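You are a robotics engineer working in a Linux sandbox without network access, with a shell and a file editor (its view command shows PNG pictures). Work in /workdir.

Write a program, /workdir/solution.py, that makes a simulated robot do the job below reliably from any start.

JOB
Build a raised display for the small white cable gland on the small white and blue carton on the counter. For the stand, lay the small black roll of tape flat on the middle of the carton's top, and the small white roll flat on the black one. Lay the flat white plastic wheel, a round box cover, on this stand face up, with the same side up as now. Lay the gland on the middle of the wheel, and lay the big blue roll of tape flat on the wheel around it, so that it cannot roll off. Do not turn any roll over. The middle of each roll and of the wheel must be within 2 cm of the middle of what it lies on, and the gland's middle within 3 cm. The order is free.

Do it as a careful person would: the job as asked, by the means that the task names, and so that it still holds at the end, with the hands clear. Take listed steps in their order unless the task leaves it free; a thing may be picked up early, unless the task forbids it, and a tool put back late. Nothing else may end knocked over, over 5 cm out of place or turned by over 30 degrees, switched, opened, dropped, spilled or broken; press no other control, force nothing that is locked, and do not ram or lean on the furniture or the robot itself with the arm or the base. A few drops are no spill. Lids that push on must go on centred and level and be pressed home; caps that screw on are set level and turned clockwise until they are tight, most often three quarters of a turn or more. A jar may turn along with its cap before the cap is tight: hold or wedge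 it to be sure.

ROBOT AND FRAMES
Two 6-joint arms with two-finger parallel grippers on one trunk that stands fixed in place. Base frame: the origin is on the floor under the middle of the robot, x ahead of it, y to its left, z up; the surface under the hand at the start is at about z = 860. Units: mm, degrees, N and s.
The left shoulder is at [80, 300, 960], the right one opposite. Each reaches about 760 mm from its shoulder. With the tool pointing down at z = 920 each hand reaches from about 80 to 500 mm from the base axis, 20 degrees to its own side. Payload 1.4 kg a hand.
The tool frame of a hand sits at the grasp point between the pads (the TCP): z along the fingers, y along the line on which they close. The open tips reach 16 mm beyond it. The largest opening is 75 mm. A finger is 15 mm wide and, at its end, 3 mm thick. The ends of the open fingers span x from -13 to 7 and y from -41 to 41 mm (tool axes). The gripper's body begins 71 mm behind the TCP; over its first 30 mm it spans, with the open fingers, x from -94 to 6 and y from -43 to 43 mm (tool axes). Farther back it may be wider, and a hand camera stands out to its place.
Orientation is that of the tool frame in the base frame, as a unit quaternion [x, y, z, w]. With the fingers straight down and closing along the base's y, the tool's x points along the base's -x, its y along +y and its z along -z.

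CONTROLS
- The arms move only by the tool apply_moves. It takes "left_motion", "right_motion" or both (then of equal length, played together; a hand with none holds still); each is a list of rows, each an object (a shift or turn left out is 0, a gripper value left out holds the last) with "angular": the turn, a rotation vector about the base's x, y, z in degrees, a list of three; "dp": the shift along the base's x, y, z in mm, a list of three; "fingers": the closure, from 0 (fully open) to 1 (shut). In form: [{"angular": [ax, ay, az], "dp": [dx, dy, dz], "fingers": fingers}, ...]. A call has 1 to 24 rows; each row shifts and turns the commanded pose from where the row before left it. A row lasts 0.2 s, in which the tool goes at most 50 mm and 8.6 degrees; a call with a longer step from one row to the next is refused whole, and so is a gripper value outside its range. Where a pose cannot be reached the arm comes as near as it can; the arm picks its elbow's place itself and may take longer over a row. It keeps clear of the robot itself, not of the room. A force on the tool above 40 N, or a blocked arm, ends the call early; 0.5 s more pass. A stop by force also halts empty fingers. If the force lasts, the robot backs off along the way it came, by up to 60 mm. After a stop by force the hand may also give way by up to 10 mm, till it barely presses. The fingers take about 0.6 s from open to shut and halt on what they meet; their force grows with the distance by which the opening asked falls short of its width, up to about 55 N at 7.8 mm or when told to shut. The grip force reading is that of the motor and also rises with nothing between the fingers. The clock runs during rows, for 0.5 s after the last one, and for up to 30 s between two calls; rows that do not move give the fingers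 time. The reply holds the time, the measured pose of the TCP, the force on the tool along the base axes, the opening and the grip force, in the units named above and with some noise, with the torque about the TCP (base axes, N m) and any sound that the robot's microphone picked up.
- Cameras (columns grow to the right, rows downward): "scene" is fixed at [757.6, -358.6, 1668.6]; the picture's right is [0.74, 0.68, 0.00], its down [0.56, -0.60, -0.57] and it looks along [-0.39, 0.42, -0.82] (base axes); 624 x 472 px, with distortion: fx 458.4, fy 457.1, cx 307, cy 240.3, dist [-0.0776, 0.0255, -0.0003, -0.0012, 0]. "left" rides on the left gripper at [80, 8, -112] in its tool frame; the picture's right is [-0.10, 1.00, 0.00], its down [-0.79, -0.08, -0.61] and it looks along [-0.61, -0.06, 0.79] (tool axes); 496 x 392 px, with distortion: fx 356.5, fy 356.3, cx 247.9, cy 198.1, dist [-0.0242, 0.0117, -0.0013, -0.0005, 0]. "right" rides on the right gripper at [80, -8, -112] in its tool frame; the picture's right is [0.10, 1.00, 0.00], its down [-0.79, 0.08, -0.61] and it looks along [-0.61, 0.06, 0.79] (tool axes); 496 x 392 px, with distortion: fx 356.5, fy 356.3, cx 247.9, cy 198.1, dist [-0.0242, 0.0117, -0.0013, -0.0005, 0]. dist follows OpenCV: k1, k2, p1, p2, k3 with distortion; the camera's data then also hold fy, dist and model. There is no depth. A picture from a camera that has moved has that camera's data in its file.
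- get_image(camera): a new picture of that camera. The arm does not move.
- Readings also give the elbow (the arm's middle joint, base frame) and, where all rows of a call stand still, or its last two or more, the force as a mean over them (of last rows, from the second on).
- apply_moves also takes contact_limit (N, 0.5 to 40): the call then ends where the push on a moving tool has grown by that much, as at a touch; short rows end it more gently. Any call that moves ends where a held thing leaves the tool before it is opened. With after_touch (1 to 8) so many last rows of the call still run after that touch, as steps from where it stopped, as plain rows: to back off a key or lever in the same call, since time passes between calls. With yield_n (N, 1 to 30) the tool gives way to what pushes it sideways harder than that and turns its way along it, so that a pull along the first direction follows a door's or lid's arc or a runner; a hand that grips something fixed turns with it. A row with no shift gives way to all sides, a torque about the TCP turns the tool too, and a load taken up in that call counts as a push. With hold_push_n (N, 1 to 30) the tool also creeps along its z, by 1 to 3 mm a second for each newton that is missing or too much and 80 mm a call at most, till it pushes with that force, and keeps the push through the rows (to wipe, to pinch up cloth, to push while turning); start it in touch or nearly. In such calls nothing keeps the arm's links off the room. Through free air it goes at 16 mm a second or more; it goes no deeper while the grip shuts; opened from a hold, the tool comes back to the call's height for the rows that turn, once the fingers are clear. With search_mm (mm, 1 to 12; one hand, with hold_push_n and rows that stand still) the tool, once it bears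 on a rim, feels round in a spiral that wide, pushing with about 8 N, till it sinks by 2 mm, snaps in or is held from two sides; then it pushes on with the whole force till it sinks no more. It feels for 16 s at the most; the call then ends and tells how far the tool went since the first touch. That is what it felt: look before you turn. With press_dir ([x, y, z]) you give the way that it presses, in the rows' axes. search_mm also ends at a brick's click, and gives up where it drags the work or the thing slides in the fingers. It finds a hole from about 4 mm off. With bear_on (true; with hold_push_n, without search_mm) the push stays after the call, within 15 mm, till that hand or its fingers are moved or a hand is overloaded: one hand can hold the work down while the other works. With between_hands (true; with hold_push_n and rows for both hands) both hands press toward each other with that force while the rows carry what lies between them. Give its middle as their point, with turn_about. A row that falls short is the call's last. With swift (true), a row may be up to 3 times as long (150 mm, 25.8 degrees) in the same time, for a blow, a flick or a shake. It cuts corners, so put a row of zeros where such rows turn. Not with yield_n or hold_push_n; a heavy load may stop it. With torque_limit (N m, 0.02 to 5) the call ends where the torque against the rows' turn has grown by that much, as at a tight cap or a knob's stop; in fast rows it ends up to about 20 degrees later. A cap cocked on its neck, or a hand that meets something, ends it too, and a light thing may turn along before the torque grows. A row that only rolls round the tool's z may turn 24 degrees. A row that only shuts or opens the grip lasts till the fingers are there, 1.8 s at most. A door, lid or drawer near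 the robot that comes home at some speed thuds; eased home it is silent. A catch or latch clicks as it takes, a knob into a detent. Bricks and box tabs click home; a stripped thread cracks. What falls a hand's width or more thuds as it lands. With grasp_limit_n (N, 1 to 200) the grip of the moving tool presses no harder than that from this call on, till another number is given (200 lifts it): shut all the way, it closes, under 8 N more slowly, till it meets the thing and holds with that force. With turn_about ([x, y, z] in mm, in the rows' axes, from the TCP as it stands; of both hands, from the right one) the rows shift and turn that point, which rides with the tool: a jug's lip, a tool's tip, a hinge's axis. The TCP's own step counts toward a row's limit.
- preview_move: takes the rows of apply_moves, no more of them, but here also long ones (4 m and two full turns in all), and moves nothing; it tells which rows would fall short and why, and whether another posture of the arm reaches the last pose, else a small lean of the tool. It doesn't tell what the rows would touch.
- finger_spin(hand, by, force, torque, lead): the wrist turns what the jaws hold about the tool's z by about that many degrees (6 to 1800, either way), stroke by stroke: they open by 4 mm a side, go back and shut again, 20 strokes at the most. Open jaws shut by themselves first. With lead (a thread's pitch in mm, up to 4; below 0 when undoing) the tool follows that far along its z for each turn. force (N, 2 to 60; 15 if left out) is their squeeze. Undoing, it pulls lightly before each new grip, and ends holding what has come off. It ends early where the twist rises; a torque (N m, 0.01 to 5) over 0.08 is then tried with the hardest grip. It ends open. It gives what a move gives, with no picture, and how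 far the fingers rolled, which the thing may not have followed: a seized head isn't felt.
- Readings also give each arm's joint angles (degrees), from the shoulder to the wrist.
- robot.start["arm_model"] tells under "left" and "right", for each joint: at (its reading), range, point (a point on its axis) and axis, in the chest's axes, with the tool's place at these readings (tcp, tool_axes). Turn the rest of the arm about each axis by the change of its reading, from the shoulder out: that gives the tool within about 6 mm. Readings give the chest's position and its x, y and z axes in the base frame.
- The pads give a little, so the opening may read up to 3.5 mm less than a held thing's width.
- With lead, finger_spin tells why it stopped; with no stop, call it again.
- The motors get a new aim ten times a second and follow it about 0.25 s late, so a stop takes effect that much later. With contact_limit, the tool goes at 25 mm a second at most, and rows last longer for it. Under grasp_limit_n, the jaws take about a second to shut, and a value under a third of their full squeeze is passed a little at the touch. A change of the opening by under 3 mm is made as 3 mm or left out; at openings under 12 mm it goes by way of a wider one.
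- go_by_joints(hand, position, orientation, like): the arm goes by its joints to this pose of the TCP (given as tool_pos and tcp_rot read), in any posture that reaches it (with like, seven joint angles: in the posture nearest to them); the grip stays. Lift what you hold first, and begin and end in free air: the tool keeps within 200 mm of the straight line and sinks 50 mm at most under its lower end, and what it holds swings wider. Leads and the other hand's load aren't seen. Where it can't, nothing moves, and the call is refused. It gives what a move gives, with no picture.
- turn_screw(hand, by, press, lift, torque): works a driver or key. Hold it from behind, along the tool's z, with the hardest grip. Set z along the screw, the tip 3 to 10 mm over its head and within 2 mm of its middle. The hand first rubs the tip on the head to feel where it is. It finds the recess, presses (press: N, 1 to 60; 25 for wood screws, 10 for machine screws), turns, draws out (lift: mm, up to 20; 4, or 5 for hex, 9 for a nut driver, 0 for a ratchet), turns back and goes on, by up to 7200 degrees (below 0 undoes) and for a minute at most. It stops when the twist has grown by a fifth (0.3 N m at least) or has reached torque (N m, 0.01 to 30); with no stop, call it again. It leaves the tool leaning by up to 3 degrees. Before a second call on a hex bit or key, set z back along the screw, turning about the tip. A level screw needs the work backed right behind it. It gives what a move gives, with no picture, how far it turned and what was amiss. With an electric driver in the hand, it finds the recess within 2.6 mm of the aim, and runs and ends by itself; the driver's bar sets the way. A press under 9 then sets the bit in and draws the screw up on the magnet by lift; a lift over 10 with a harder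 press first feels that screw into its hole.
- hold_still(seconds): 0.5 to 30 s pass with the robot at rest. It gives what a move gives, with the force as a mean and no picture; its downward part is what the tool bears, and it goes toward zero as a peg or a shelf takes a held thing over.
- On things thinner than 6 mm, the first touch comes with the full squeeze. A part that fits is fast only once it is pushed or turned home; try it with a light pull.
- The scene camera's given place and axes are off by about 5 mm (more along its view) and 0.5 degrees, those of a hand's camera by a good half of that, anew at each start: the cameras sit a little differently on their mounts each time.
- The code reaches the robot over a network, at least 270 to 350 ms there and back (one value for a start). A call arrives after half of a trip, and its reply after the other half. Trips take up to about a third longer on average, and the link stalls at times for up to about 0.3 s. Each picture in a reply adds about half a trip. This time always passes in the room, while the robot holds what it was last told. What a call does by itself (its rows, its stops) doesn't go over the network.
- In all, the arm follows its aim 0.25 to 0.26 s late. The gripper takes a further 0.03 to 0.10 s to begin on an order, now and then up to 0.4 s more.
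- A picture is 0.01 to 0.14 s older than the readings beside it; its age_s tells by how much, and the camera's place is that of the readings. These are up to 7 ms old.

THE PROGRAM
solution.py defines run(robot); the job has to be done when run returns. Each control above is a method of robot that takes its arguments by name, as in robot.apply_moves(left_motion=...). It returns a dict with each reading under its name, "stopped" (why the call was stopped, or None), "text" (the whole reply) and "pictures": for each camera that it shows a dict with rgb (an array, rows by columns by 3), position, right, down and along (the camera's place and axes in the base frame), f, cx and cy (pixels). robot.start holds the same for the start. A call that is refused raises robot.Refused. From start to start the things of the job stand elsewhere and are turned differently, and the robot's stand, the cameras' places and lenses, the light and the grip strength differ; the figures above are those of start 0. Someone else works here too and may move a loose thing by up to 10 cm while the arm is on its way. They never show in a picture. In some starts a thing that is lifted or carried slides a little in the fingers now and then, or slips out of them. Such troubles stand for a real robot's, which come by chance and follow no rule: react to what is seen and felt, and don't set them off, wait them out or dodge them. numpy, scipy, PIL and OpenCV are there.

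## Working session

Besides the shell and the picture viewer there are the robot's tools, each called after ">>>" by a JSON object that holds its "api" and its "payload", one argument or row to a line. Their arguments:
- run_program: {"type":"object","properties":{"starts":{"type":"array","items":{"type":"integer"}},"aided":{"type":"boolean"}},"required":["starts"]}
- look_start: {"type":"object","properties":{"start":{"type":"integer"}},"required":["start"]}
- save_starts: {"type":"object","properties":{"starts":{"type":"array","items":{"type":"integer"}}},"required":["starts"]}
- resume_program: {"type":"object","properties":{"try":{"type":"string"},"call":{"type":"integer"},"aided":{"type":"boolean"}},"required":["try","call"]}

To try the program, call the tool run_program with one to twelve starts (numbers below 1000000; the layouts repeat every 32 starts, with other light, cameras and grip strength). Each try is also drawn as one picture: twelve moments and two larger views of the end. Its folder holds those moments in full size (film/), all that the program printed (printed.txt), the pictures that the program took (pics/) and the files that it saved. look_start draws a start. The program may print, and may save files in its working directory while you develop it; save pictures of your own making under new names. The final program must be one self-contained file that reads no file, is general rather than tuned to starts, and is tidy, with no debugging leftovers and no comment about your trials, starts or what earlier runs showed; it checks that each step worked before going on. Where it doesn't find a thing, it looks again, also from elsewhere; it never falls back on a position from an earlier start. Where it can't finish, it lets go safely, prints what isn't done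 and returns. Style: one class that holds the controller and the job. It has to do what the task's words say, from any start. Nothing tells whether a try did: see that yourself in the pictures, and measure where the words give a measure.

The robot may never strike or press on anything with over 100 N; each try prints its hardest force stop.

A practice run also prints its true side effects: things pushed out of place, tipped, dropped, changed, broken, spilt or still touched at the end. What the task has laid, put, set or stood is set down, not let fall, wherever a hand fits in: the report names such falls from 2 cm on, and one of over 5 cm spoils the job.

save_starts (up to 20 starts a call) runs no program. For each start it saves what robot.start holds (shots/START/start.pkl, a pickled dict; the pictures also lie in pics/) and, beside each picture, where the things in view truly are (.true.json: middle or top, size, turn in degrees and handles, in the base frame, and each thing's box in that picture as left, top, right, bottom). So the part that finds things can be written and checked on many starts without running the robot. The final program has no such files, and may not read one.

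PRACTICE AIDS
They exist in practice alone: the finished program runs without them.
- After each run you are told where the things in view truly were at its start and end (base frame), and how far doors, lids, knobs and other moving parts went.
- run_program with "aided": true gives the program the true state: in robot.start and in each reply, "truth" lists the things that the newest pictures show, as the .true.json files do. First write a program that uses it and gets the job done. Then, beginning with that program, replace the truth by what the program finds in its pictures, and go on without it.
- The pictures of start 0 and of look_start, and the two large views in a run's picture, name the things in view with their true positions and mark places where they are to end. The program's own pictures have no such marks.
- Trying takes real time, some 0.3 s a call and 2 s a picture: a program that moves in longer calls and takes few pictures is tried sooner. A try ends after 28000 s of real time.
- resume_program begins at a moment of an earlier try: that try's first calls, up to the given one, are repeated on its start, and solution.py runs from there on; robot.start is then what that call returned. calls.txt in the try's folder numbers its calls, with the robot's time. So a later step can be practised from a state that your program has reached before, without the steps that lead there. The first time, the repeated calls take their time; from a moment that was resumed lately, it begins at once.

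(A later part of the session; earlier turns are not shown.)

```bash
cd /workdir; ls; ls dev runs; cat dev/lib0.py; cat dev/vis0.py
```

```text
dev
pics
runs
shots
solution.py
start0
viz
dev:
e1.py
e2.py
e3.py
e4.py
e5.py
e6.py
kin0.py
l1.py
l2.py
l3.py
l4.py
l5.py
l6.py
lib0.py
mont.py
proj0.py
showpics.py
summ.py
vis0.py

runs:
003_start0
004_start10
004_start2
005_start2
006_start2
007_start2
008_start2
009_start2
import numpy as np, cv2, pickle, time
from scipy.spatial.transform import Rotation as Ro
np.set_printoptions(precision=1,suppress=True,linewidth=170)
SG={'left':1,'right':-1}
def rot(ax,deg): return Ro.from_euler(ax,deg,degrees=True).as_matrix()
def att(head,pitch,roll=0): return rot('ZYZ',[head,90+pitch,roll])
def fk(side,q):
    s=SG[side];q=np.radians(q);th=-s*q[0];a=q[1]+q[3]-np.radians(13.76)
    Z=rot('z',np.degrees(th));U=Z@rot('y',np.degrees(q[1]+q[3]+q[4]))
    R=U@rot('x',-s*(np.degrees(q[5])-90))@rot('z',-s*np.degrees(q[6]))
    p=np.array([60,300*s,960.])+Z@[20+264*np.sin(q[1])+252.25*np.sin(a),0,264*np.cos(q[1])+252.25*np.cos(a)]+74*U[:,2]+R@[44,0,166.3]
    return p,R
def ik(side,p,R):
    s=SG[side];w=p-R@[44,0,166.3]-[60,300*s,960.];th=np.degrees(np.arctan2(w[1],w[0]))
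    psi,al,ro=Ro.from_matrix(rot('z',-th)@R).as_euler('YXZ',degrees=True);psi=(psi+45)%360-45
    r=np.hypot(w[0],w[1])-20-74*np.sin(np.radians(psi));h=w[2]-74*np.cos(np.radians(psi));d=np.hypot(r,h)
    c=(d*d-264**2-252.25**2)/(2*264*252.25)
    if abs(c)>1: return None
    b=np.arccos(c);q2=np.degrees(np.arctan2(r,h)-np.arctan2(252.25*np.sin(b),264+252.25*np.cos(b)));q3=np.degrees(b)+13.76
    return np.array([-s*th,q2,0,q3,psi-q2-q3,90-s*al,-s*ro])
class Bot:
    def __init__(s,robot):
        s.r=robot;s.last=robot.start;s.log=[('start',robot.start)]
        s.cmd={h:s.pose(h) for h in SG}
    def pose(s,h): return np.array(s.last[h+'_tool_pos']),Ro.from_quat(s.last[h+'_tcp_rot']).as_matrix()
    def rec(s,tag,r):
        s.last={**s.last,**r};s.log.append((tag,dict(r),{h:(s.cmd[h][0].copy(),s.cmd[h][1].copy()) for h in SG}))
    def go(s,h,p=None,R=None,v=30,w=6,f=None,still=1,tag='go',**kw):
        p0,R0=s.cmd[h];p=p0 if p is None else np.array(p,float);R=R0 if R is None else R
        rv=Ro.from_matrix(R@R0.T).as_rotvec(degrees=True)
        n=max(1,int(np.ceil(max(np.linalg.norm(p-p0)/v,np.linalg.norm(rv)/w))))
        rows=[{'dp':((p-p0)/n).tolist(),'angular':(rv/n).tolist()} for i in range(n)]+[{'dp':[0,0,0]} for i in range(still)]
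        if f is not None: rows[0]['fingers']=f
        s.cmd[h]=(p,R)
        for i in range(0,len(rows),24):
            r=s.r.apply_moves(**{h+'_motion':rows[i:i+24]},**kw);s.rec(tag,r)
            odd=[l for l in r['text'].split('\n') if not l.startswith(('left_','right_','chest','time_s')) and 'joints allow' not in l and 'so far' not in l]
            if odd: print('   ',odd)
            if r['stopped'] or 'out of reach' in r['text']: s.cmd[h]=s.pose(h);break
        s.show(h,tag);return r
    def show(s,h,tag=''):
        m,M=s.pose(h);p,R=s.cmd[h]
        print(f"{s.last['time_s']:.1f}",h[0],tag,m,'e',m-p,Ro.from_matrix(M@R.T).as_rotvec(degrees=True),'F',s.last[h+'_ft_force'],'g',s.last[h+'_finger_gap'],s.last[h+'_finger_force'],'q',np.delete(s.last[h+'_joint angles'],2))
    def pic(s,c,tag='pic'):
        r=s.r.get_image(camera=c);s.rec(tag,r);return r
    def save(s): pickle.dump(s.log,open('log.pkl','wb'))
    def truth(s,name,k=0): return [t for t in s.r.start['truth'] if t['name']==name][k]
LO=np.array([-140,-80,0,20,-86,5,-115]);HI=np.array([160,112,0,170,86,175,115])
def okq(q): return q is not None and (q>=LO).all() and (q<=HI).all()
def jgo(s,h,q,v=40,w=7.5,f=None,still=1,tag='jgo',quiet=False,**kw):
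    p0,R0=s.cmd[h];q0=ik(h,p0,R0);q=np.array(q,float)
    n=1
    while True:
        P=[(p0,R0)]+[fk(h,q0+(q-q0)*k/n) for k in range(1,n+1)]
        rows=[{'dp':(b[0]-a[0]).tolist(),'angular':Ro.from_matrix(b[1]@a[1].T).as_rotvec(degrees=True).tolist()} for a,b in zip(P,P[1:])]
        if all(np.linalg.norm(r['dp'])<v and np.linalg.norm(r['angular'])<w for r in rows): break
        n+=1
    rows+=[{'dp':[0,0,0]} for i in range(still)]
    if f is not None: rows[0]['fingers']=f
    s.cmd[h]=P[-1]
    for i in range(0,len(rows),24):
        r=s.r.apply_moves(**{h+'_motion':rows[i:i+24]},**kw);s.rec(tag,r)
        odd=[l for l in r['text'].split('\n') if not l.startswith(('left_','right_','chest','time_s')) and 'joints allow' not in l and 'so far' not in l]
        if odd: print('   ',odd)
        if r['stopped'] or 'out of reach' in r['text']: s.cmd[h]=s.pose(h);break
    if not quiet: s.show(h,tag)
    return r
Bot.jgo=jgo
PARK=[-45,-5,0,100,65,90,0]
IDX=[0,1,3,4,5,6]
def rvm(v): return cv2.Rodrigues(np.radians(np.array(v,float)))[0]
def tfk(h,q,x):
    q=np.array(q,float);p,R=fk(h,q);qq=q.copy();qq[IDX]+=x[:6]
    a=np.radians(q[1]+q[3]-13.76);s2,s3=np.sin(np.radians(q[1])),np.sin(a)
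    com=p-R@[40,0,100];rc=np.hypot(com[0]-60,com[1]-300*SG[h])-20
    t4=(rc-264*s2-252*s3)/100*.8;t3=(rc-264*s2)/100*1.4+s3*1.3;t2=rc/100*1.4+264*s2/100*2+s3*1.3
    qq[1]+=x[12]*t2*.1;qq[3]+=x[13]*t3*.1;qq[4]+=x[14]*t4*.1
    p,R=fk(h,qq);p=p+R@x[6:9]+x[21:24];R=R@rvm(x[9:12])
    p=p+rvm([0,0,-SG[h]*q[0]])@(x[24]*np.array([s2,0,np.cos(np.radians(q[1]))])+x[25]*np.array([s3,0,np.cos(a)]))
    D=rvm([x[26],x[27],0]);b=np.array([60,300*SG[h],900]);return b+D@(p-b),D@R
CAL={'left':np.array([0.46,-0.27,1.05,1.57,1.72,-0.48,3.85,0.17,1.55,0,-0.17,0.01,0.48,-1.41,7.13,0,0,0,0,0,0,4.17,0.08,1.68,1.58,2.74,0.12,-0.07]),
 'right':np.array([0.5,0.57,0.18,3.11,1.15,-0.4,2.,-2.12,0.3,-0.35,0.21,0.03,-0.03,-1.32,5.95,0,0,0,0,0,0,10.89,-2.35,-0.6,0.17,0.22,-0.58,-0.48])}
def true(s,h): return tfk(h,ik(h,*s.pose(h)),CAL[h])
def inv(h,p,R):
    a,A=np.array(p,float),R
    for i in range(4):
        q=ik(h,a,A)
        if q is None: print('no ik',p);return None
        t,T=tfk(h,q,CAL[h]);a=a+p-t;A=R@T.T@A
    return a,A
def tgo(s,h,p,R,joint=False,settle=0,tag='',**kw):
    a,A=inv(h,np.array(p,float),R);sh=s.show;s.show=lambda *a:None
    r=s.jgo(h,ik(h,a,A),**kw) if joint else s.go(h,a,A,**kw)
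    for i in range(settle):
        e=a-s.pose(h)[0]
        if np.linalg.norm(e)<1: break
        r=s.go(h,s.cmd[h][0]+.8*e)
    s.show=sh;t,T=s.true(h)
    print(f"{s.last['time_s']:.0f}",h[0],tag,t,'e',t-p,Ro.from_matrix(T@R.T).as_rotvec(degrees=True),'F',s.last[h+'_ft_force'],'g',s.last[h+'_finger_gap'],s.last[h+'_finger_force'])
    return r
def see(s,name,*cams):
    for c in cams:
        r=s.pic(c)
    print('      ',[(t['centre'],t['tilt'],t['yaw']) for t in r['truth'] if t['name']==name])
def azim(h,p): return np.degrees(np.arctan2(p[1]-300*SG[h],p[0]-60))
Bot.true=true;Bot.tgo=tgo;Bot.see=see

def prev(s,h,poses,f=None):
    P=[s.cmd[h]]+poses
    rows=[{'dp':(y[0]-x[0]).tolist(),'angular':Ro.from_matrix(y[1]@x[1].T).as_rotvec(degrees=True).tolist()} for x,y in zip(P,P[1:])]
    if f is not None: rows[0]['fingers']=f
    return s.r.preview_move(**{h+'_motion':rows})['text']
Bot.prev=prev
import numpy as np, cv2
from scipy.spatial.transform import Rotation as Ro
def rv(v): return cv2.Rodrigues(np.radians(np.array(v,float)))[0]
class Cam:
    def __init__(s,p):
        s.p=np.array(p['position'],float);R=np.array([p['right'],p['down'],p['along']]);u,_,v=np.linalg.svd(R);s.R=u@v
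        s.k=(p['f'],p['fy'],p['cx'],p['cy']);s.d=p['dist'];s.rgb=p['rgb']
        s.im=cv2.GaussianBlur(np.sqrt(s.rgb.astype(np.float32)/255),(0,0),0.6)
    def proj(s,P,p=None,R=None):
        c=(P-(s.p if p is None else p))@(s.R if R is None else R).T
        z=np.maximum(c[...,2],1);x=np.clip(c[...,0]/z,-1.5,1.5);y=np.clip(c[...,1]/z,-1.5,1.5);r=x*x+y*y;k1,k2,p1,p2,k3=s.d
        g=1+r*(k1+r*(k2+r*k3))
        return np.stack([s.k[0]*(x*g+2*p1*x*y+p2*(r+2*x*x))+s.k[2],s.k[1]*(y*g+p1*(r+2*y*y)+2*p2*x*y)+s.k[3]],-1)
def circ(c,r,z,n=60):
    a=np.arange(n)*2*np.pi/n;e=np.stack([np.cos(a),np.sin(a),0*a],1)
    return np.array([c[0],c[1],z])+r*e,np.stack([-e[:,1],e[:,0],0*a],1),e
def seg(a,b,n):
    t=np.linspace(.08,.92,n)[:,None];return a+(b-a)*t,np.tile((b-a)/np.linalg.norm(b-a),(n,1))
def edges(t,eye):
    c=np.array(t['centre']);z0,z1=t['foot_top_z'];n=t['name'];out=[]
    if n in('insulating tape','masking tape','white junction box cover'):
        r=t['size'][0]/2;P,T,e=circ(c,r,z1);k=((eye-P)*e).sum(1)>0
        out.append((P[~k],T[~k]) if n[0]=='w' else (P,T))
        P,T,e=circ(c,r,z0);out.append((P[k],T[k]))
    if n=='network plug box':
        R=rv([0,0,t['yaw']]);h=np.array(t['size'])/2;E=R.T@(eye-c)
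        for i in range(3):
            j,k=(i+1)%3,(i+2)%3
            for a in(-1,1):
                for b in(-1,1):
                    if a*E[j]>h[j] or b*E[k]>h[k]:
                        p=np.zeros(3);p[j]=a*h[j];p[k]=b*h[k];q=p.copy();p[i]=-h[i];q[i]=h[i]
                        out.append(seg(c+R@p,c+R@q,14))
    return out
def finger_mask(side,pics):
    m=np.max([p['rgb'].max(2) for p in pics],0)<135
    return cv2.dilate(cv2.morphologyEx(m.astype(np.uint8),cv2.MORPH_OPEN,np.ones((3,3))),np.ones((9,9)))
def fitcam(cam,things,mask,x0,pivot,ranges=(14,10,7,5,3,2,2),sig=(15,15,15,6,6,6)):
    x=np.array(x0,float)
    def pose(x):
        D=rv(x[3:]);return pivot+D@(cam.p-pivot)+x[:3],cam.R@D.T
    for L in ranges:
        p,R=pose(x);E=sum([edges(t,p) for t in things],[]);P=np.vstack([e[0] for e in E]);T=np.vstack([e[1] for e in E])
        u=cam.proj(P,p,R);t=cam.proj(P+T,p,R)-u;t/=np.linalg.norm(t,axis=1,keepdims=True)+1e-9;n=np.stack([-t[:,1],t[:,0]],1)
        H,W=cam.im.shape[:2];ok=(u[:,0]>3)&(u[:,0]<W-4)&(u[:,1]>3)&(u[:,1]<H-4);ok[ok]=mask[u[ok,1].astype(int),u[ok,0].astype(int)]==0
        P,u,n,t=P[ok],u[ok],n[ok],t[ok]
        if len(P)<20: return x,0,None,None
        o=np.arange(-L-1,L+1.01,.5);pr=0
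        for a in(-1.5,0,1.5):
            g=(u[:,None]+o[None,:,None]*n[:,None]+a*t[:,None]).astype(np.float32);pr=pr+cv2.remap(cam.im,g[...,0],g[...,1],cv2.INTER_LINEAR,borderMode=cv2.BORDER_REPLICATE)/3
        e=np.linalg.norm(pr[:,2:]-pr[:,:-2],axis=2);o=o[1:-1]
        pk=(e[:,1:-1]>=e[:,2:])&(e[:,1:-1]>e[:,:-2]);sc=pk*np.sqrt(e[:,1:-1])*np.exp(-.5*(o[1:-1]/L)**2);k=sc.argmax(1)+1;i=np.arange(len(k))
        a,b,c=e[i,k-1],e[i,k],e[i,k+1];d=o[k]+.25*(a-c)/np.minimum(a-2*b+c,-1e-6);w0=np.clip(b/.02,0,1)*(sc.max(1)>0)
        J=np.stack([((cam.proj(P,*pose(x+.01*v))-u)*n).sum(1)/.01 for v in np.eye(6)],1);dx=np.zeros(6);pw=1/np.array(sig)**2
        for it in range(5):
            r=d-J@dx;w=w0/(1+(r/(.3*L))**2)**2/max(.5,.3*L)**2
            A=J.T@(J*w[:,None])+np.diag(pw);dx=np.linalg.solve(A,J.T@(w*d)-pw*x)
        x+=dx
    return x,(w0*(abs(r)<.8)).sum()/len(P),np.sqrt(np.diag(np.linalg.inv(A))),(cam.proj(P,*pose(x)),pose(x))
def coarse(cam,things,mask,pivot):
    E=sum([edges(t,cam.p) for t in things],[]);P=np.vstack([e[0] for e in E]);T=np.vstack([e[1] for e in E])
    im=cv2.GaussianBlur(cam.im,(0,0),1.5);gx=cv2.Sobel(im,-1,1,0)/8;gy=cv2.Sobel(im,-1,0,1)/8;gx[mask>0]=0;gy[mask>0]=0
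    res=[];g=np.arange(-8,8.1,.7)
    for c in np.arange(-6,6.1,2):
        for a in g:
            for b in g:
                w=cam.R.T@[a,b,c];D=rv(w);p=pivot+D@(cam.p-pivot);R=cam.R@D.T
                u=cam.proj(P,p,R);t=cam.proj(P+T,p,R)-u;t/=np.linalg.norm(t,axis=1,keepdims=True)+1e-9;u=u.astype(np.float32)[None]
                e=np.linalg.norm(cv2.remap(gx,u,None,1)[0]*t[:,1:]-cv2.remap(gy,u,None,1)[0]*t[:,:1],axis=1)
                res.append((np.minimum(e,.015).sum(),*w))
    res=np.array(res);return res[np.argsort(-res[:,0])[:6],1:]
```

```bash
cd /workdir; cat dev/l4.py; cat dev/l2.py; cat dev/showpics.py; cat dev/e5.py
```

```text
import pickle,sys;sys.path.insert(0,'dev')
from vis0 import *
from lib0 import fk,SG
from scipy.optimize import least_squares
np.set_printoptions(precision=2,suppress=True,linewidth=170)
IDX=[0,1,3,4,5,6]
def pts(h,q):
    s=SG[h];q=np.radians(q);a=q[1]+q[3]-np.radians(13.76)
    return np.sin(q[1]),np.sin(a),np.sin(q[1]+q[3]+q[4])
def model(h,q,x,mode,dq=None):
    q=np.array(q,float);p0,R0=fk(h,q);qq=q.copy();qq[IDX]+=x[:6]
    if 'flex' in mode:
        s2,s3,s4=pts(h,q);p,R=p0,R0
        r=np.hypot(p[0]-60,p[1]-300*SG[h]);com=p-R@[40,0,100];rc=np.hypot(com[0]-60,com[1]-300*SG[h])-20
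        t4=(rc-264*s2-252*s3)/100*.8;t3=(rc-264*s2)/100*1.4+s3*1.3;t2=rc/100*1.4+264*s2/100*2+s3*1.3
        qq[1]+=x[12]*t2*.1;qq[3]+=x[13]*t3*.1;qq[4]+=x[14]*t4*.1
    if 'lash' in mode: qq[IDX]+=x[15:21]*np.sign(dq[IDX])
    p,R=fk(h,qq)
    if 'tool' in mode: p=p+R@x[6:9];R=R@rv(x[9:12])
    if 'base' in mode: p=p+x[21:24]
    if 'len' in mode:
        s2,s3,s4=pts(h,q);Z=rv([0,0,-SG[h]*q[0]]);a=np.radians(q[1]+q[3]-13.76)
        p=p+Z@(x[24]*np.array([s2,0,np.cos(np.radians(q[1]))])+x[25]*np.array([s3,0,np.cos(a)]))
    if 'tilt' in mode:
        D=rv([x[26],x[27],0]);b=np.array([60,300*SG[h],900]);p=b+D@(p-b);R=D@R
    return np.r_[p-p0,Ro.from_matrix(R@R0.T).as_rotvec(degrees=True)]
if __name__=='__main__':
  for run in sys.argv[1:]:
    D=pickle.load(open(run+'/poses.pkl','rb'))
    for h in SG:
        d=[e for e in D if e[0]==h];dq=[np.array(b[1])-a[1] for a,b in zip(d[:1]+d,d)]
        k=[i for i,e in enumerate(d) if e[5]>.6 and e[6][:3].max()<1.2]
        X=np.array([d[i][4] for i in k]);print(run,h,len(k),'mean',X.mean(0),'sd',X.std(0))
        for mode in ('','tool','tool flex','tool flex lash','tool flex lash base len tilt'):
            def res(x): return np.array([model(h,d[i][1],x,mode,dq[i])-d[i][4] for i in k])
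            f=least_squares(lambda x:np.r_[(res(x)/[1,1,1,.25,.25,.25]).ravel(),x/np.r_[[3]*6,[3]*3,[.5]*3,[3]*3,[1]*6,[4]*5,[1]*2]],np.zeros(28),loss='soft_l1')
            r=res(f.x);print('  ',mode,'| mad',1.48*np.median(abs(r),0))
            if 'lash' in mode: print('      ',f.x[:6],f.x[6:12],f.x[12:15],f.x[15:21],f.x[21:])
import pickle,sys;sys.path.insert(0,'dev')
from vis0 import *
from lib0 import fk
np.set_printoptions(precision=1,suppress=True,linewidth=170)
import json
L=pickle.load(open(sys.argv[1]+'/log.pkl','rb'))
NAMES=('insulating tape','masking tape','white junction box cover','network plug box')
things=[t for t in L[0][1]['truth'] if t['name'] in NAMES]
items=[];last=None
for e in L:
    if 'left_tool_pos' in e[1]: last=e[1]
    for c,p in e[1]['pictures'].items():
        if c!='scene' and e[0]!='start': items.append((c,p,last))
masks={h:finger_mask(h,[p for c,p,_ in items if c==h]) for h in('left','right')}
ims=[];out=[]
for h,p,r in items:
    cam=Cam(p);T=np.array(r[h+'_tool_pos']);Rt=Ro.from_quat(r[h+'_tcp_rot']).as_matrix()
    best=None
    for w in coarse(cam,things,masks[h],T):
        f=fitcam(cam,things,masks[h],[0,0,0,*w],T)
        if best is None or f[1]>best[1]: best=f
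    x,q,sd,dd=best
    if sd is None: continue
    print(h[0],np.delete(r[h+'_joint angles'],2),'dp',x[:3],'dr',x[3:],'tool',Rt.T@x[3:],'q%.2f'%q,sd)
    out.append((h,r[h+'_joint angles'],T,Rt,x,q,sd))
    im=p['rgb'][:,:,::-1].copy()
    for u in dd[0]: cv2.circle(im,tuple((u*16).astype(int)),10,(0,0,255),-1,cv2.LINE_AA,4)
    ims.append(im[::-1,::-1])
while len(ims)%4: ims.append(ims[0]*0)
cv2.imwrite('viz/a.png',np.vstack([np.hstack(ims[i:i+4]) for i in range(0,len(ims),4)]))
pickle.dump(out,open(sys.argv[1]+'/poses.pkl','wb'))
import pickle,numpy as np,cv2,sys
L=pickle.load(open(sys.argv[1]+'/log.pkl','rb'))
ims=[]
for i,e in enumerate(L[1:],1):
    for c,p in e[1]['pictures'].items():
        im=p['rgb'][::-1,::-1,::-1] if c!='scene' else cv2.resize(p['rgb'][:,:,::-1],(496,392));im=im.copy();cv2.putText(im,str(len(ims)),(5,385),0,.6,(0,0,255),2);ims.append(im)
if len(sys.argv)>2: ims=[ims[int(k)] for k in sys.argv[2:]]
while len(ims)%4: ims.append(ims[0]*0)
cv2.imwrite('viz/a.png',np.vstack([np.hstack(ims[i:i+4]) for i in range(0,len(ims),4)]))
def run(robot):
    b=Bot(robot)
    try: job(b)
    finally: b.save()
def job(b):
    Z=np.array([0,0,1.]);N='white junction box cover'
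    W=np.array([358,-112,863.5])
    h='left';R=att(-60,20,90);z=R[:,2];d=rot('z',-60)[:,0]
    corner=W+37*rot('z',180-25)[:,0];g=corner-16*d-7*R[:,0];g[2]=876
    b.jgo(h,[60,10,0,90,30,90,0])
    b.tgo(h,g-38*d+110*Z,R,True,tag='high',f=.2);b.pic(h)
    b.tgo(h,g-38*d,R,v=20,settle=2,tag='pre');b.pic(h)
    b.tgo(h,g,R,v=10,settle=3,tag='at');b.see(N,'scene',h)
    b.go(h,f=1,still=5,grasp_limit_n=10);b.see(N,h)
    b.tgo(h,g+30*Z,R,v=6,tag='lift');b.see(N,h)
    b.go(h,f=1,still=3,grasp_limit_n=45)
    b.tgo(h,g+110*Z+[30,0,0],R,v=15,tag='lift');b.see(N,'scene',h)
    C=np.array([581,25,961.5]);R=att(azim(h,C),0,90)
    def off():
        w=np.array([t['centre'] for t in b.last['truth'] if t['name']==N][0]);p,T=b.true(h);print('   in hand',T.T@(w-p));return T.T@(w-p)
    o=off()
    b.tgo(h,C-R@o+35*Z-60*R[:,2],R,True,v=20,w=4,settle=1);b.see(N,'scene',h);o=off()
    b.tgo(h,C-R@o+20*Z,R,v=10,settle=2);b.see(N,'scene',h)
    b.tgo(h,C-R@o-4*Z,R,v=5);b.see(N,h)
    b.go(h,f=.7,still=3);b.see(N,h)
    b.tgo(h,C-R@o-50*R[:,2],R,v=10);b.see(N,h)
    b.tgo(h,C-R@o-90*R[:,2]+50*Z,R);b.jgo(h,PARK,f=0)
    # blue roll
    N='masking tape';b.see(N,'scene');B=np.array([t['centre'] for t in b.last['truth'] if t['name']==N][0]);h='right'
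    hd=azim(h,B)+5;R=att(hd,40);g=np.array([*B[:2],879])+47*R[:,1]-6*rot('z',hd)[:,0]
    b.tgo(h,g+80*Z,R,True,f=.35);b.pic(h)
    b.tgo(h,g+35*Z,R,settle=2);b.pic(h)
    b.tgo(h,g,R,v=10,settle=3,tag='at');b.see(N,h)
    b.go(h,f=1,still=5,grasp_limit_n=45);b.see(N,h)
    b.tgo(h,g+140*Z,R,v=15,tag='lift');b.see(N,'scene',h);o=off()
    hd=azim(h,C)+5;R=att(hd,40);C=np.array([581,25,977.5])
    b.tgo(h,C-R@o+30*Z,R,True,v=20,settle=2);b.see(N,'scene',h);o=off()
    b.tgo(h,C-R@o+10*Z,R,v=5,settle=2);b.see(N,h)
    b.tgo(h,C-R@o-6*Z,R,v=5);b.see(N,h)
    b.go(h,f=.55,still=3);b.tgo(h,C-R@o+50*Z,R,v=10);b.see(N,h);b.jgo(h,PARK,f=0)
    # gland
    N='cable gland';h='left';G=np.array([560,200,869.5]);R=att(-1,45);g=G+[-6,0,9]
    b.tgo(h,g+70*Z-[30,0,0],R,True,f=.4);b.pic(h)
    b.tgo(h,g+30*Z,R,settle=2);b.pic(h)
    b.tgo(h,g,R,v=10,settle=3,tag='at');b.see(N,h)
    b.go(h,f=1,still=5,grasp_limit_n=25)
    b.tgo(h,g+150*Z,R,v=15,tag='lift');b.see(N,h);o=off()-R.T@[8,0,0]
    R=att(azim(h,C),45);C=np.array([581,25,975.5])
    b.tgo(h,C-R@o+45*Z,R,True,v=20,settle=2);b.see(N,'scene',h)
    b.tgo(h,C-R@o+22*Z,R,v=10,settle=2);b.see(N,h)
    b.tgo(h,C-R@o-4*Z,R,v=5);b.see(N,h)
    b.go(h,f=.6,still=3);b.tgo(h,C-R@o+60*Z,R,v=10);b.see(N,h);b.jgo(h,PARK);b.see(N,'scene')
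    b.save()
```

```bash
cd /workdir; python dev/showpics.py runs/009_start2; cat runs/009_start2/printed.txt | cut -c1-200; ls viz; cat dev/mont.py
```

```text
172.7 l jgo [ 297.5 -111.4 1035.8] e [  0.8  -1.5 -12.6] [ 1.1  0.6 -0.1] F [0.2, 1.0, -1.8] g 75.0 0.1 q [60.  11.2 90.7 29.3 89.8 -0.1]
176 l high [292.7 -54.9 978.4] e [ 1.3 -1.8 -7.6] [0.9 0.5 0.2] F [1.5, -3.7, -0.4] g 60.1 0.1
    ["left hand out of reach, approached as far as the arm can: row 6 (row 6: the arm would meet the robot's body; short by 4.0 mm and 0.0 degrees)"]
182 l pre [292.8 -54.6 878.3] e [ 1.4 -1.5  2.3] [ 0.3 -0.2  0.4] F [-0.6, -0.3, 2.0] g 60.1 0.0
188 l at [310.8 -86.5 875.2] e [ 0.4 -0.5 -0.8] [0.2 0.1 0.2] F [-0.3, -0.6, 0.2] g 60.1 0.0
       [([358.0, -112.0, 863.0], 0, -99.0)]
194.4 l go [303.8 -93.3 887.9] e [ 1.8 -3.1  2.6] [-0.1 -0.2  0. ] F [-0.4, -0.3, 0.7] g 9.9 6.2 q [ 64.9  27.5 145.  -65.6  93.5 -87.7]
       [([363.0, -115.0, 872.0], 8, -99.0)]
197 l lift [310.8 -84.5 897.7] e [ 0.4  1.5 -8.3] [ 1.4  0.4 -0. ] F [-1.0, 0.3, -3.5] g 6.5 16.7
       [([360.0, -110.0, 883.0], 20, -100.0)]
199.5 l go [303.6 -90.3 909.5] e [ 0.6  1.2 -8.1] [ 1.3  0.4 -0. ] F [-1.2, 0.5, -4.3] g 6.5 16.2 q [ 64.7  20.3 144.9 -56.7  93.3 -87.8]
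202 l lift [341.1 -82.8 975.4] e [  0.7   3.2 -10.6] [ 1.6  1.3 -0. ] F [-0.2, 0.5, -4.4] g 6.5 16.0
       [([389.0, -106.0, 958.0], 21, -100.0)]
   in hand [30.   0.6 47.3]
207 l  [473.1  49.  993.2] e [ 1.   0.4 -2.7] [ 0.8  1.  -0.5] F [0.3, -2.0, 0.3] g 6.5 15.9
       [([530.0, 50.0, 995.0], 1, -66.0)]
   in hand [27.9  2.8 49.5]
211 l  [523.8  23.5 979.5] e [-0.4  0.   0.8] [ 0.2  0.5 -0. ] F [-3.7, 2.5, 0.8] g 6.5 16.3
       [([580.0, 26.0, 982.0], 0, -66.0)]
214 l  [525.1  21.6 958.3] e [ 0.9 -1.9  3.6] [ 0.2  0.1 -0. ] F [-2.4, 1.4, 2.1] g 6.5 16.0
       [([582.0, 24.0, 962.0], 1, -66.0)]
216.5 l go [518.2  18.2 971.1] e [ 1.  -1.8  3.6] [ 0.2  0.1 -0. ] F [-3.5, 2.8, 0.7] g 22.7 0.1 q [ 39.5  35.2 127.2 -75.2 100.5 -89.4]
       [([582.0, 24.0, 961.0], 0, -66.0)]
219 l  [483.9  43.9 955.4] e [ 3.9 -2.9 -3.3] [ 0.8  0.8 -0.3] F [2.2, -1.9, -2.5] g 22.7 0.1
       [([578.0, 24.0, 961.0], 0, -71.0)]
221 l  [ 447.6   61.6 1011. ] e [ 3.  -3.9  2.2] [-0.2 -0.2 -0.3] F [3.0, -1.0, -2.5] g 22.7 0.1
228.3 l jgo [ 266.9  501.3 1018.3] e [ 3.9 -1.7 -2.3] [-0.1  0.4 -0.6] F [1.2, -0.3, -1.5] g 75.0 0.1 q [-44.1  -4.4  99.9  64.9  90.3   0.3]
       [([551.0, -229.0, 872.0], 0, -153.0)]
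233 r  [ 533.7 -185.7  964. ] e [-0.7 -1.1  5. ] [ 0.3 -0.9  0. ] F [0.3, -0.8, 2.2] g 48.9 0.1
236 r  [ 534.6 -184.3  913.9] e [ 0.2  0.3 -0.1] [ 0.2 -0.7  0.1] F [0.3, -0.6, 2.1] g 48.9 0.0
241 r at [ 534.8 -184.2  878.1] e [ 0.4  0.5 -0.9] [ 0.2 -0.7  0.2] F [0.6, -1.1, 1.3] g 48.9 0.0
       [([551.0, -229.0, 872.0], 0, -153.0)]
243.8 r go [ 534.7 -178.6  889.8] e [ 3.5 -0.1  6. ] [ 0.1 -1.6 -0. ] F [-0.6, -1.0, 2.2] g 18.9 50.4 q [ 14.2  20.2 118.5 -13.8  90.    1.6]
       [([547.0, -226.0, 873.0], 1, -157.0)]
247 r lift [ 531.5 -184.9 1002.9] e [ -2.9  -0.3 -16.1] [-0.5  1.7  0.2] F [1.0, -0.1, -3.4] g 18.9 50.2
       [([541.0, -226.0, 994.0], 4, -157.0)]
   in hand [  6.8 -42.2   5.7]
255 r  [ 555.4   58.8 1017.3] e [-0.2  0.1  0.9] [ 0.1  0.6 -0.1] F [-6.8, -4.5, -4.0] g 18.9 50.3
       [([582.0, 25.0, 1010.0], 2, -133.0)]
   in hand [  4.6 -43.    5.3]
261 r  [552.   57.  994.9] e [-2.3 -1.7  0.5] [-0.3  1.   0. ] F [-5.2, -4.9, -3.5] g 18.9 50.4
       [([579.0, 23.0, 987.0], 3, -133.0)]
264 r  [557.6  61.5 984.9] e [3.3 2.8 6.5] [ 1.3 -1.2  0.2] F [6.0, 4.4, 4.1] g 18.9 50.0
       [([585.0, 28.0, 978.0], 0, -133.0)]
266.3 r go [554.5  69.  994.6] e [2.6 2.4 3.5] [ 1.3 -1.3  0.1] F [3.1, 2.7, 2.1] g 33.8 0.0 q [36.2 40.6 61.6 22.3 88.2  0.9]
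268 r  [ 553.6   58.7 1037.2] e [-0.7 -0.   2.8] [ 1.2 -1.   0.2] F [-5.9, -5.3, -3.9] g 33.8 0.0
       [([585.0, 28.0, 977.0], 0, -133.0)]
274.7 r jgo [ 265.  -502.7 1018.6] e [ 2.   0.3 -2. ] [-0.2 -0.7  0.7] F [0.8, -1.1, -0.4] g 75.0 0.1 q [-44.8  -5.4 100.9  63.9  89.6  -0.4]
278 l  [525.6 197.3 952.2] e [ 1.6 -2.7  3.7] [ 0.  -0.3 -0.4] F [-2.1, 0.5, 1.2] g 44.9 0.0
282 l  [553.4 199.3 908.4] e [-0.6 -0.7 -0.1] [-0.1  0.4  0.1] F [-5.0, 1.3, -0.9] g 44.9 0.1
288 l at [553.9 200.  877.2] e [-0.1  0.  -1.3] [-0.2 -0.3  0.2] F [-0.3, 0.4, 0.5] g 44.9 0.0
       [([568.0, 200.0, 870.0], 92, -91.0)]
291.8 l go [556.1 196.6 885.1] e [ 2.8 -2.3  3.6] [-0.2 -0.2 -0.1] F [2.5, -1.0, 1.6] g 15.5 23.0 q [ 13.2  26.3 104.8   2.   97.    9.7]
295 l lift [ 555.6  197.9 1026.2] e [ 1.6 -2.1 -2.3] [-0.1 -0.  -0.2] F [-2.7, 0.6, -2.7] g 15.5 22.5
       [([571.0, 196.0, 1018.0], 92, -92.0)]
   in hand [-5.2 -1.6 16.7]
301 l  [ 575.2   30.2 1033.7] e [0.  0.2 5.1] [0.1 0.1 0.5] F [-3.0, 1.4, -1.8] g 15.5 22.4
       [([588.0, 24.0, 1026.0], 92, -118.0)]
306 l  [ 576.4   29.5 1004. ] e [ 1.2 -0.5 -1.7] [0.5 1.1 0.4] F [1.5, 0.9, -1.5] g 15.5 23.1
       [([590.0, 23.0, 996.0], 91, -118.0)]
309 l  [579.4  27.9 981.2] e [ 4.2 -2.1  1.5] [-0.1 -0.3  0.4] F [6.5, -3.8, 3.4] g 15.5 23.0
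       [([593.0, 21.0, 974.0], 93, -118.0)]
311.7 l go [579.1  25.3 988.7] e [ 3.3 -1.3 -1.1] [0.  0.  0.3] F [4.7, -3.6, 1.0] g 29.6 0.0 q [27.4 39.8 59.2 33.6 88.5  0.9]
314 l  [ 577.3   28.7 1050.4] e [ 2.1 -1.3  6.7] [-0.4 -0.9  0.3] F [-11.9, 6.1, -6.9] g 29.6 0.1
       [([593.0, 21.0, 974.0], 92, -118.0)]
319.9 l jgo [ 267.4  501.3 1023.4] e [ 4.4 -1.7  2.8] [ 0.1 -0.3 -1. ] F [2.4, 1.7, 1.2] g 29.6 0.2 q [-44.2  -4.7  99.1  65.3  89.9  -0.1]
       [([593.0, 21.0, 974.0], 92, -118.0)]
a.png
m0.png
m1.png
m2.png
m3.png
m4.png
m5.png
m6.png
m7.png
import cv2,numpy as np,pickle
for g in range(8):
    ims=[]
    for s in range(g*4,g*4+4):
        d=pickle.load(open(f'shots/{s}/start.pkl','rb'))
        im=d['pictures']['scene']['rgb'][:,:,::-1].copy()
        im=cv2.resize(im,(936,708),interpolation=cv2.INTER_CUBIC)
        cv2.putText(im,str(s),(10,30),0,1,(0,255,255),2)
        ims.append(im)
    cv2.imwrite(f'viz/m{g}.png',np.vstack([np.hstack(ims[:2]),np.hstack(ims[2:])]))
```

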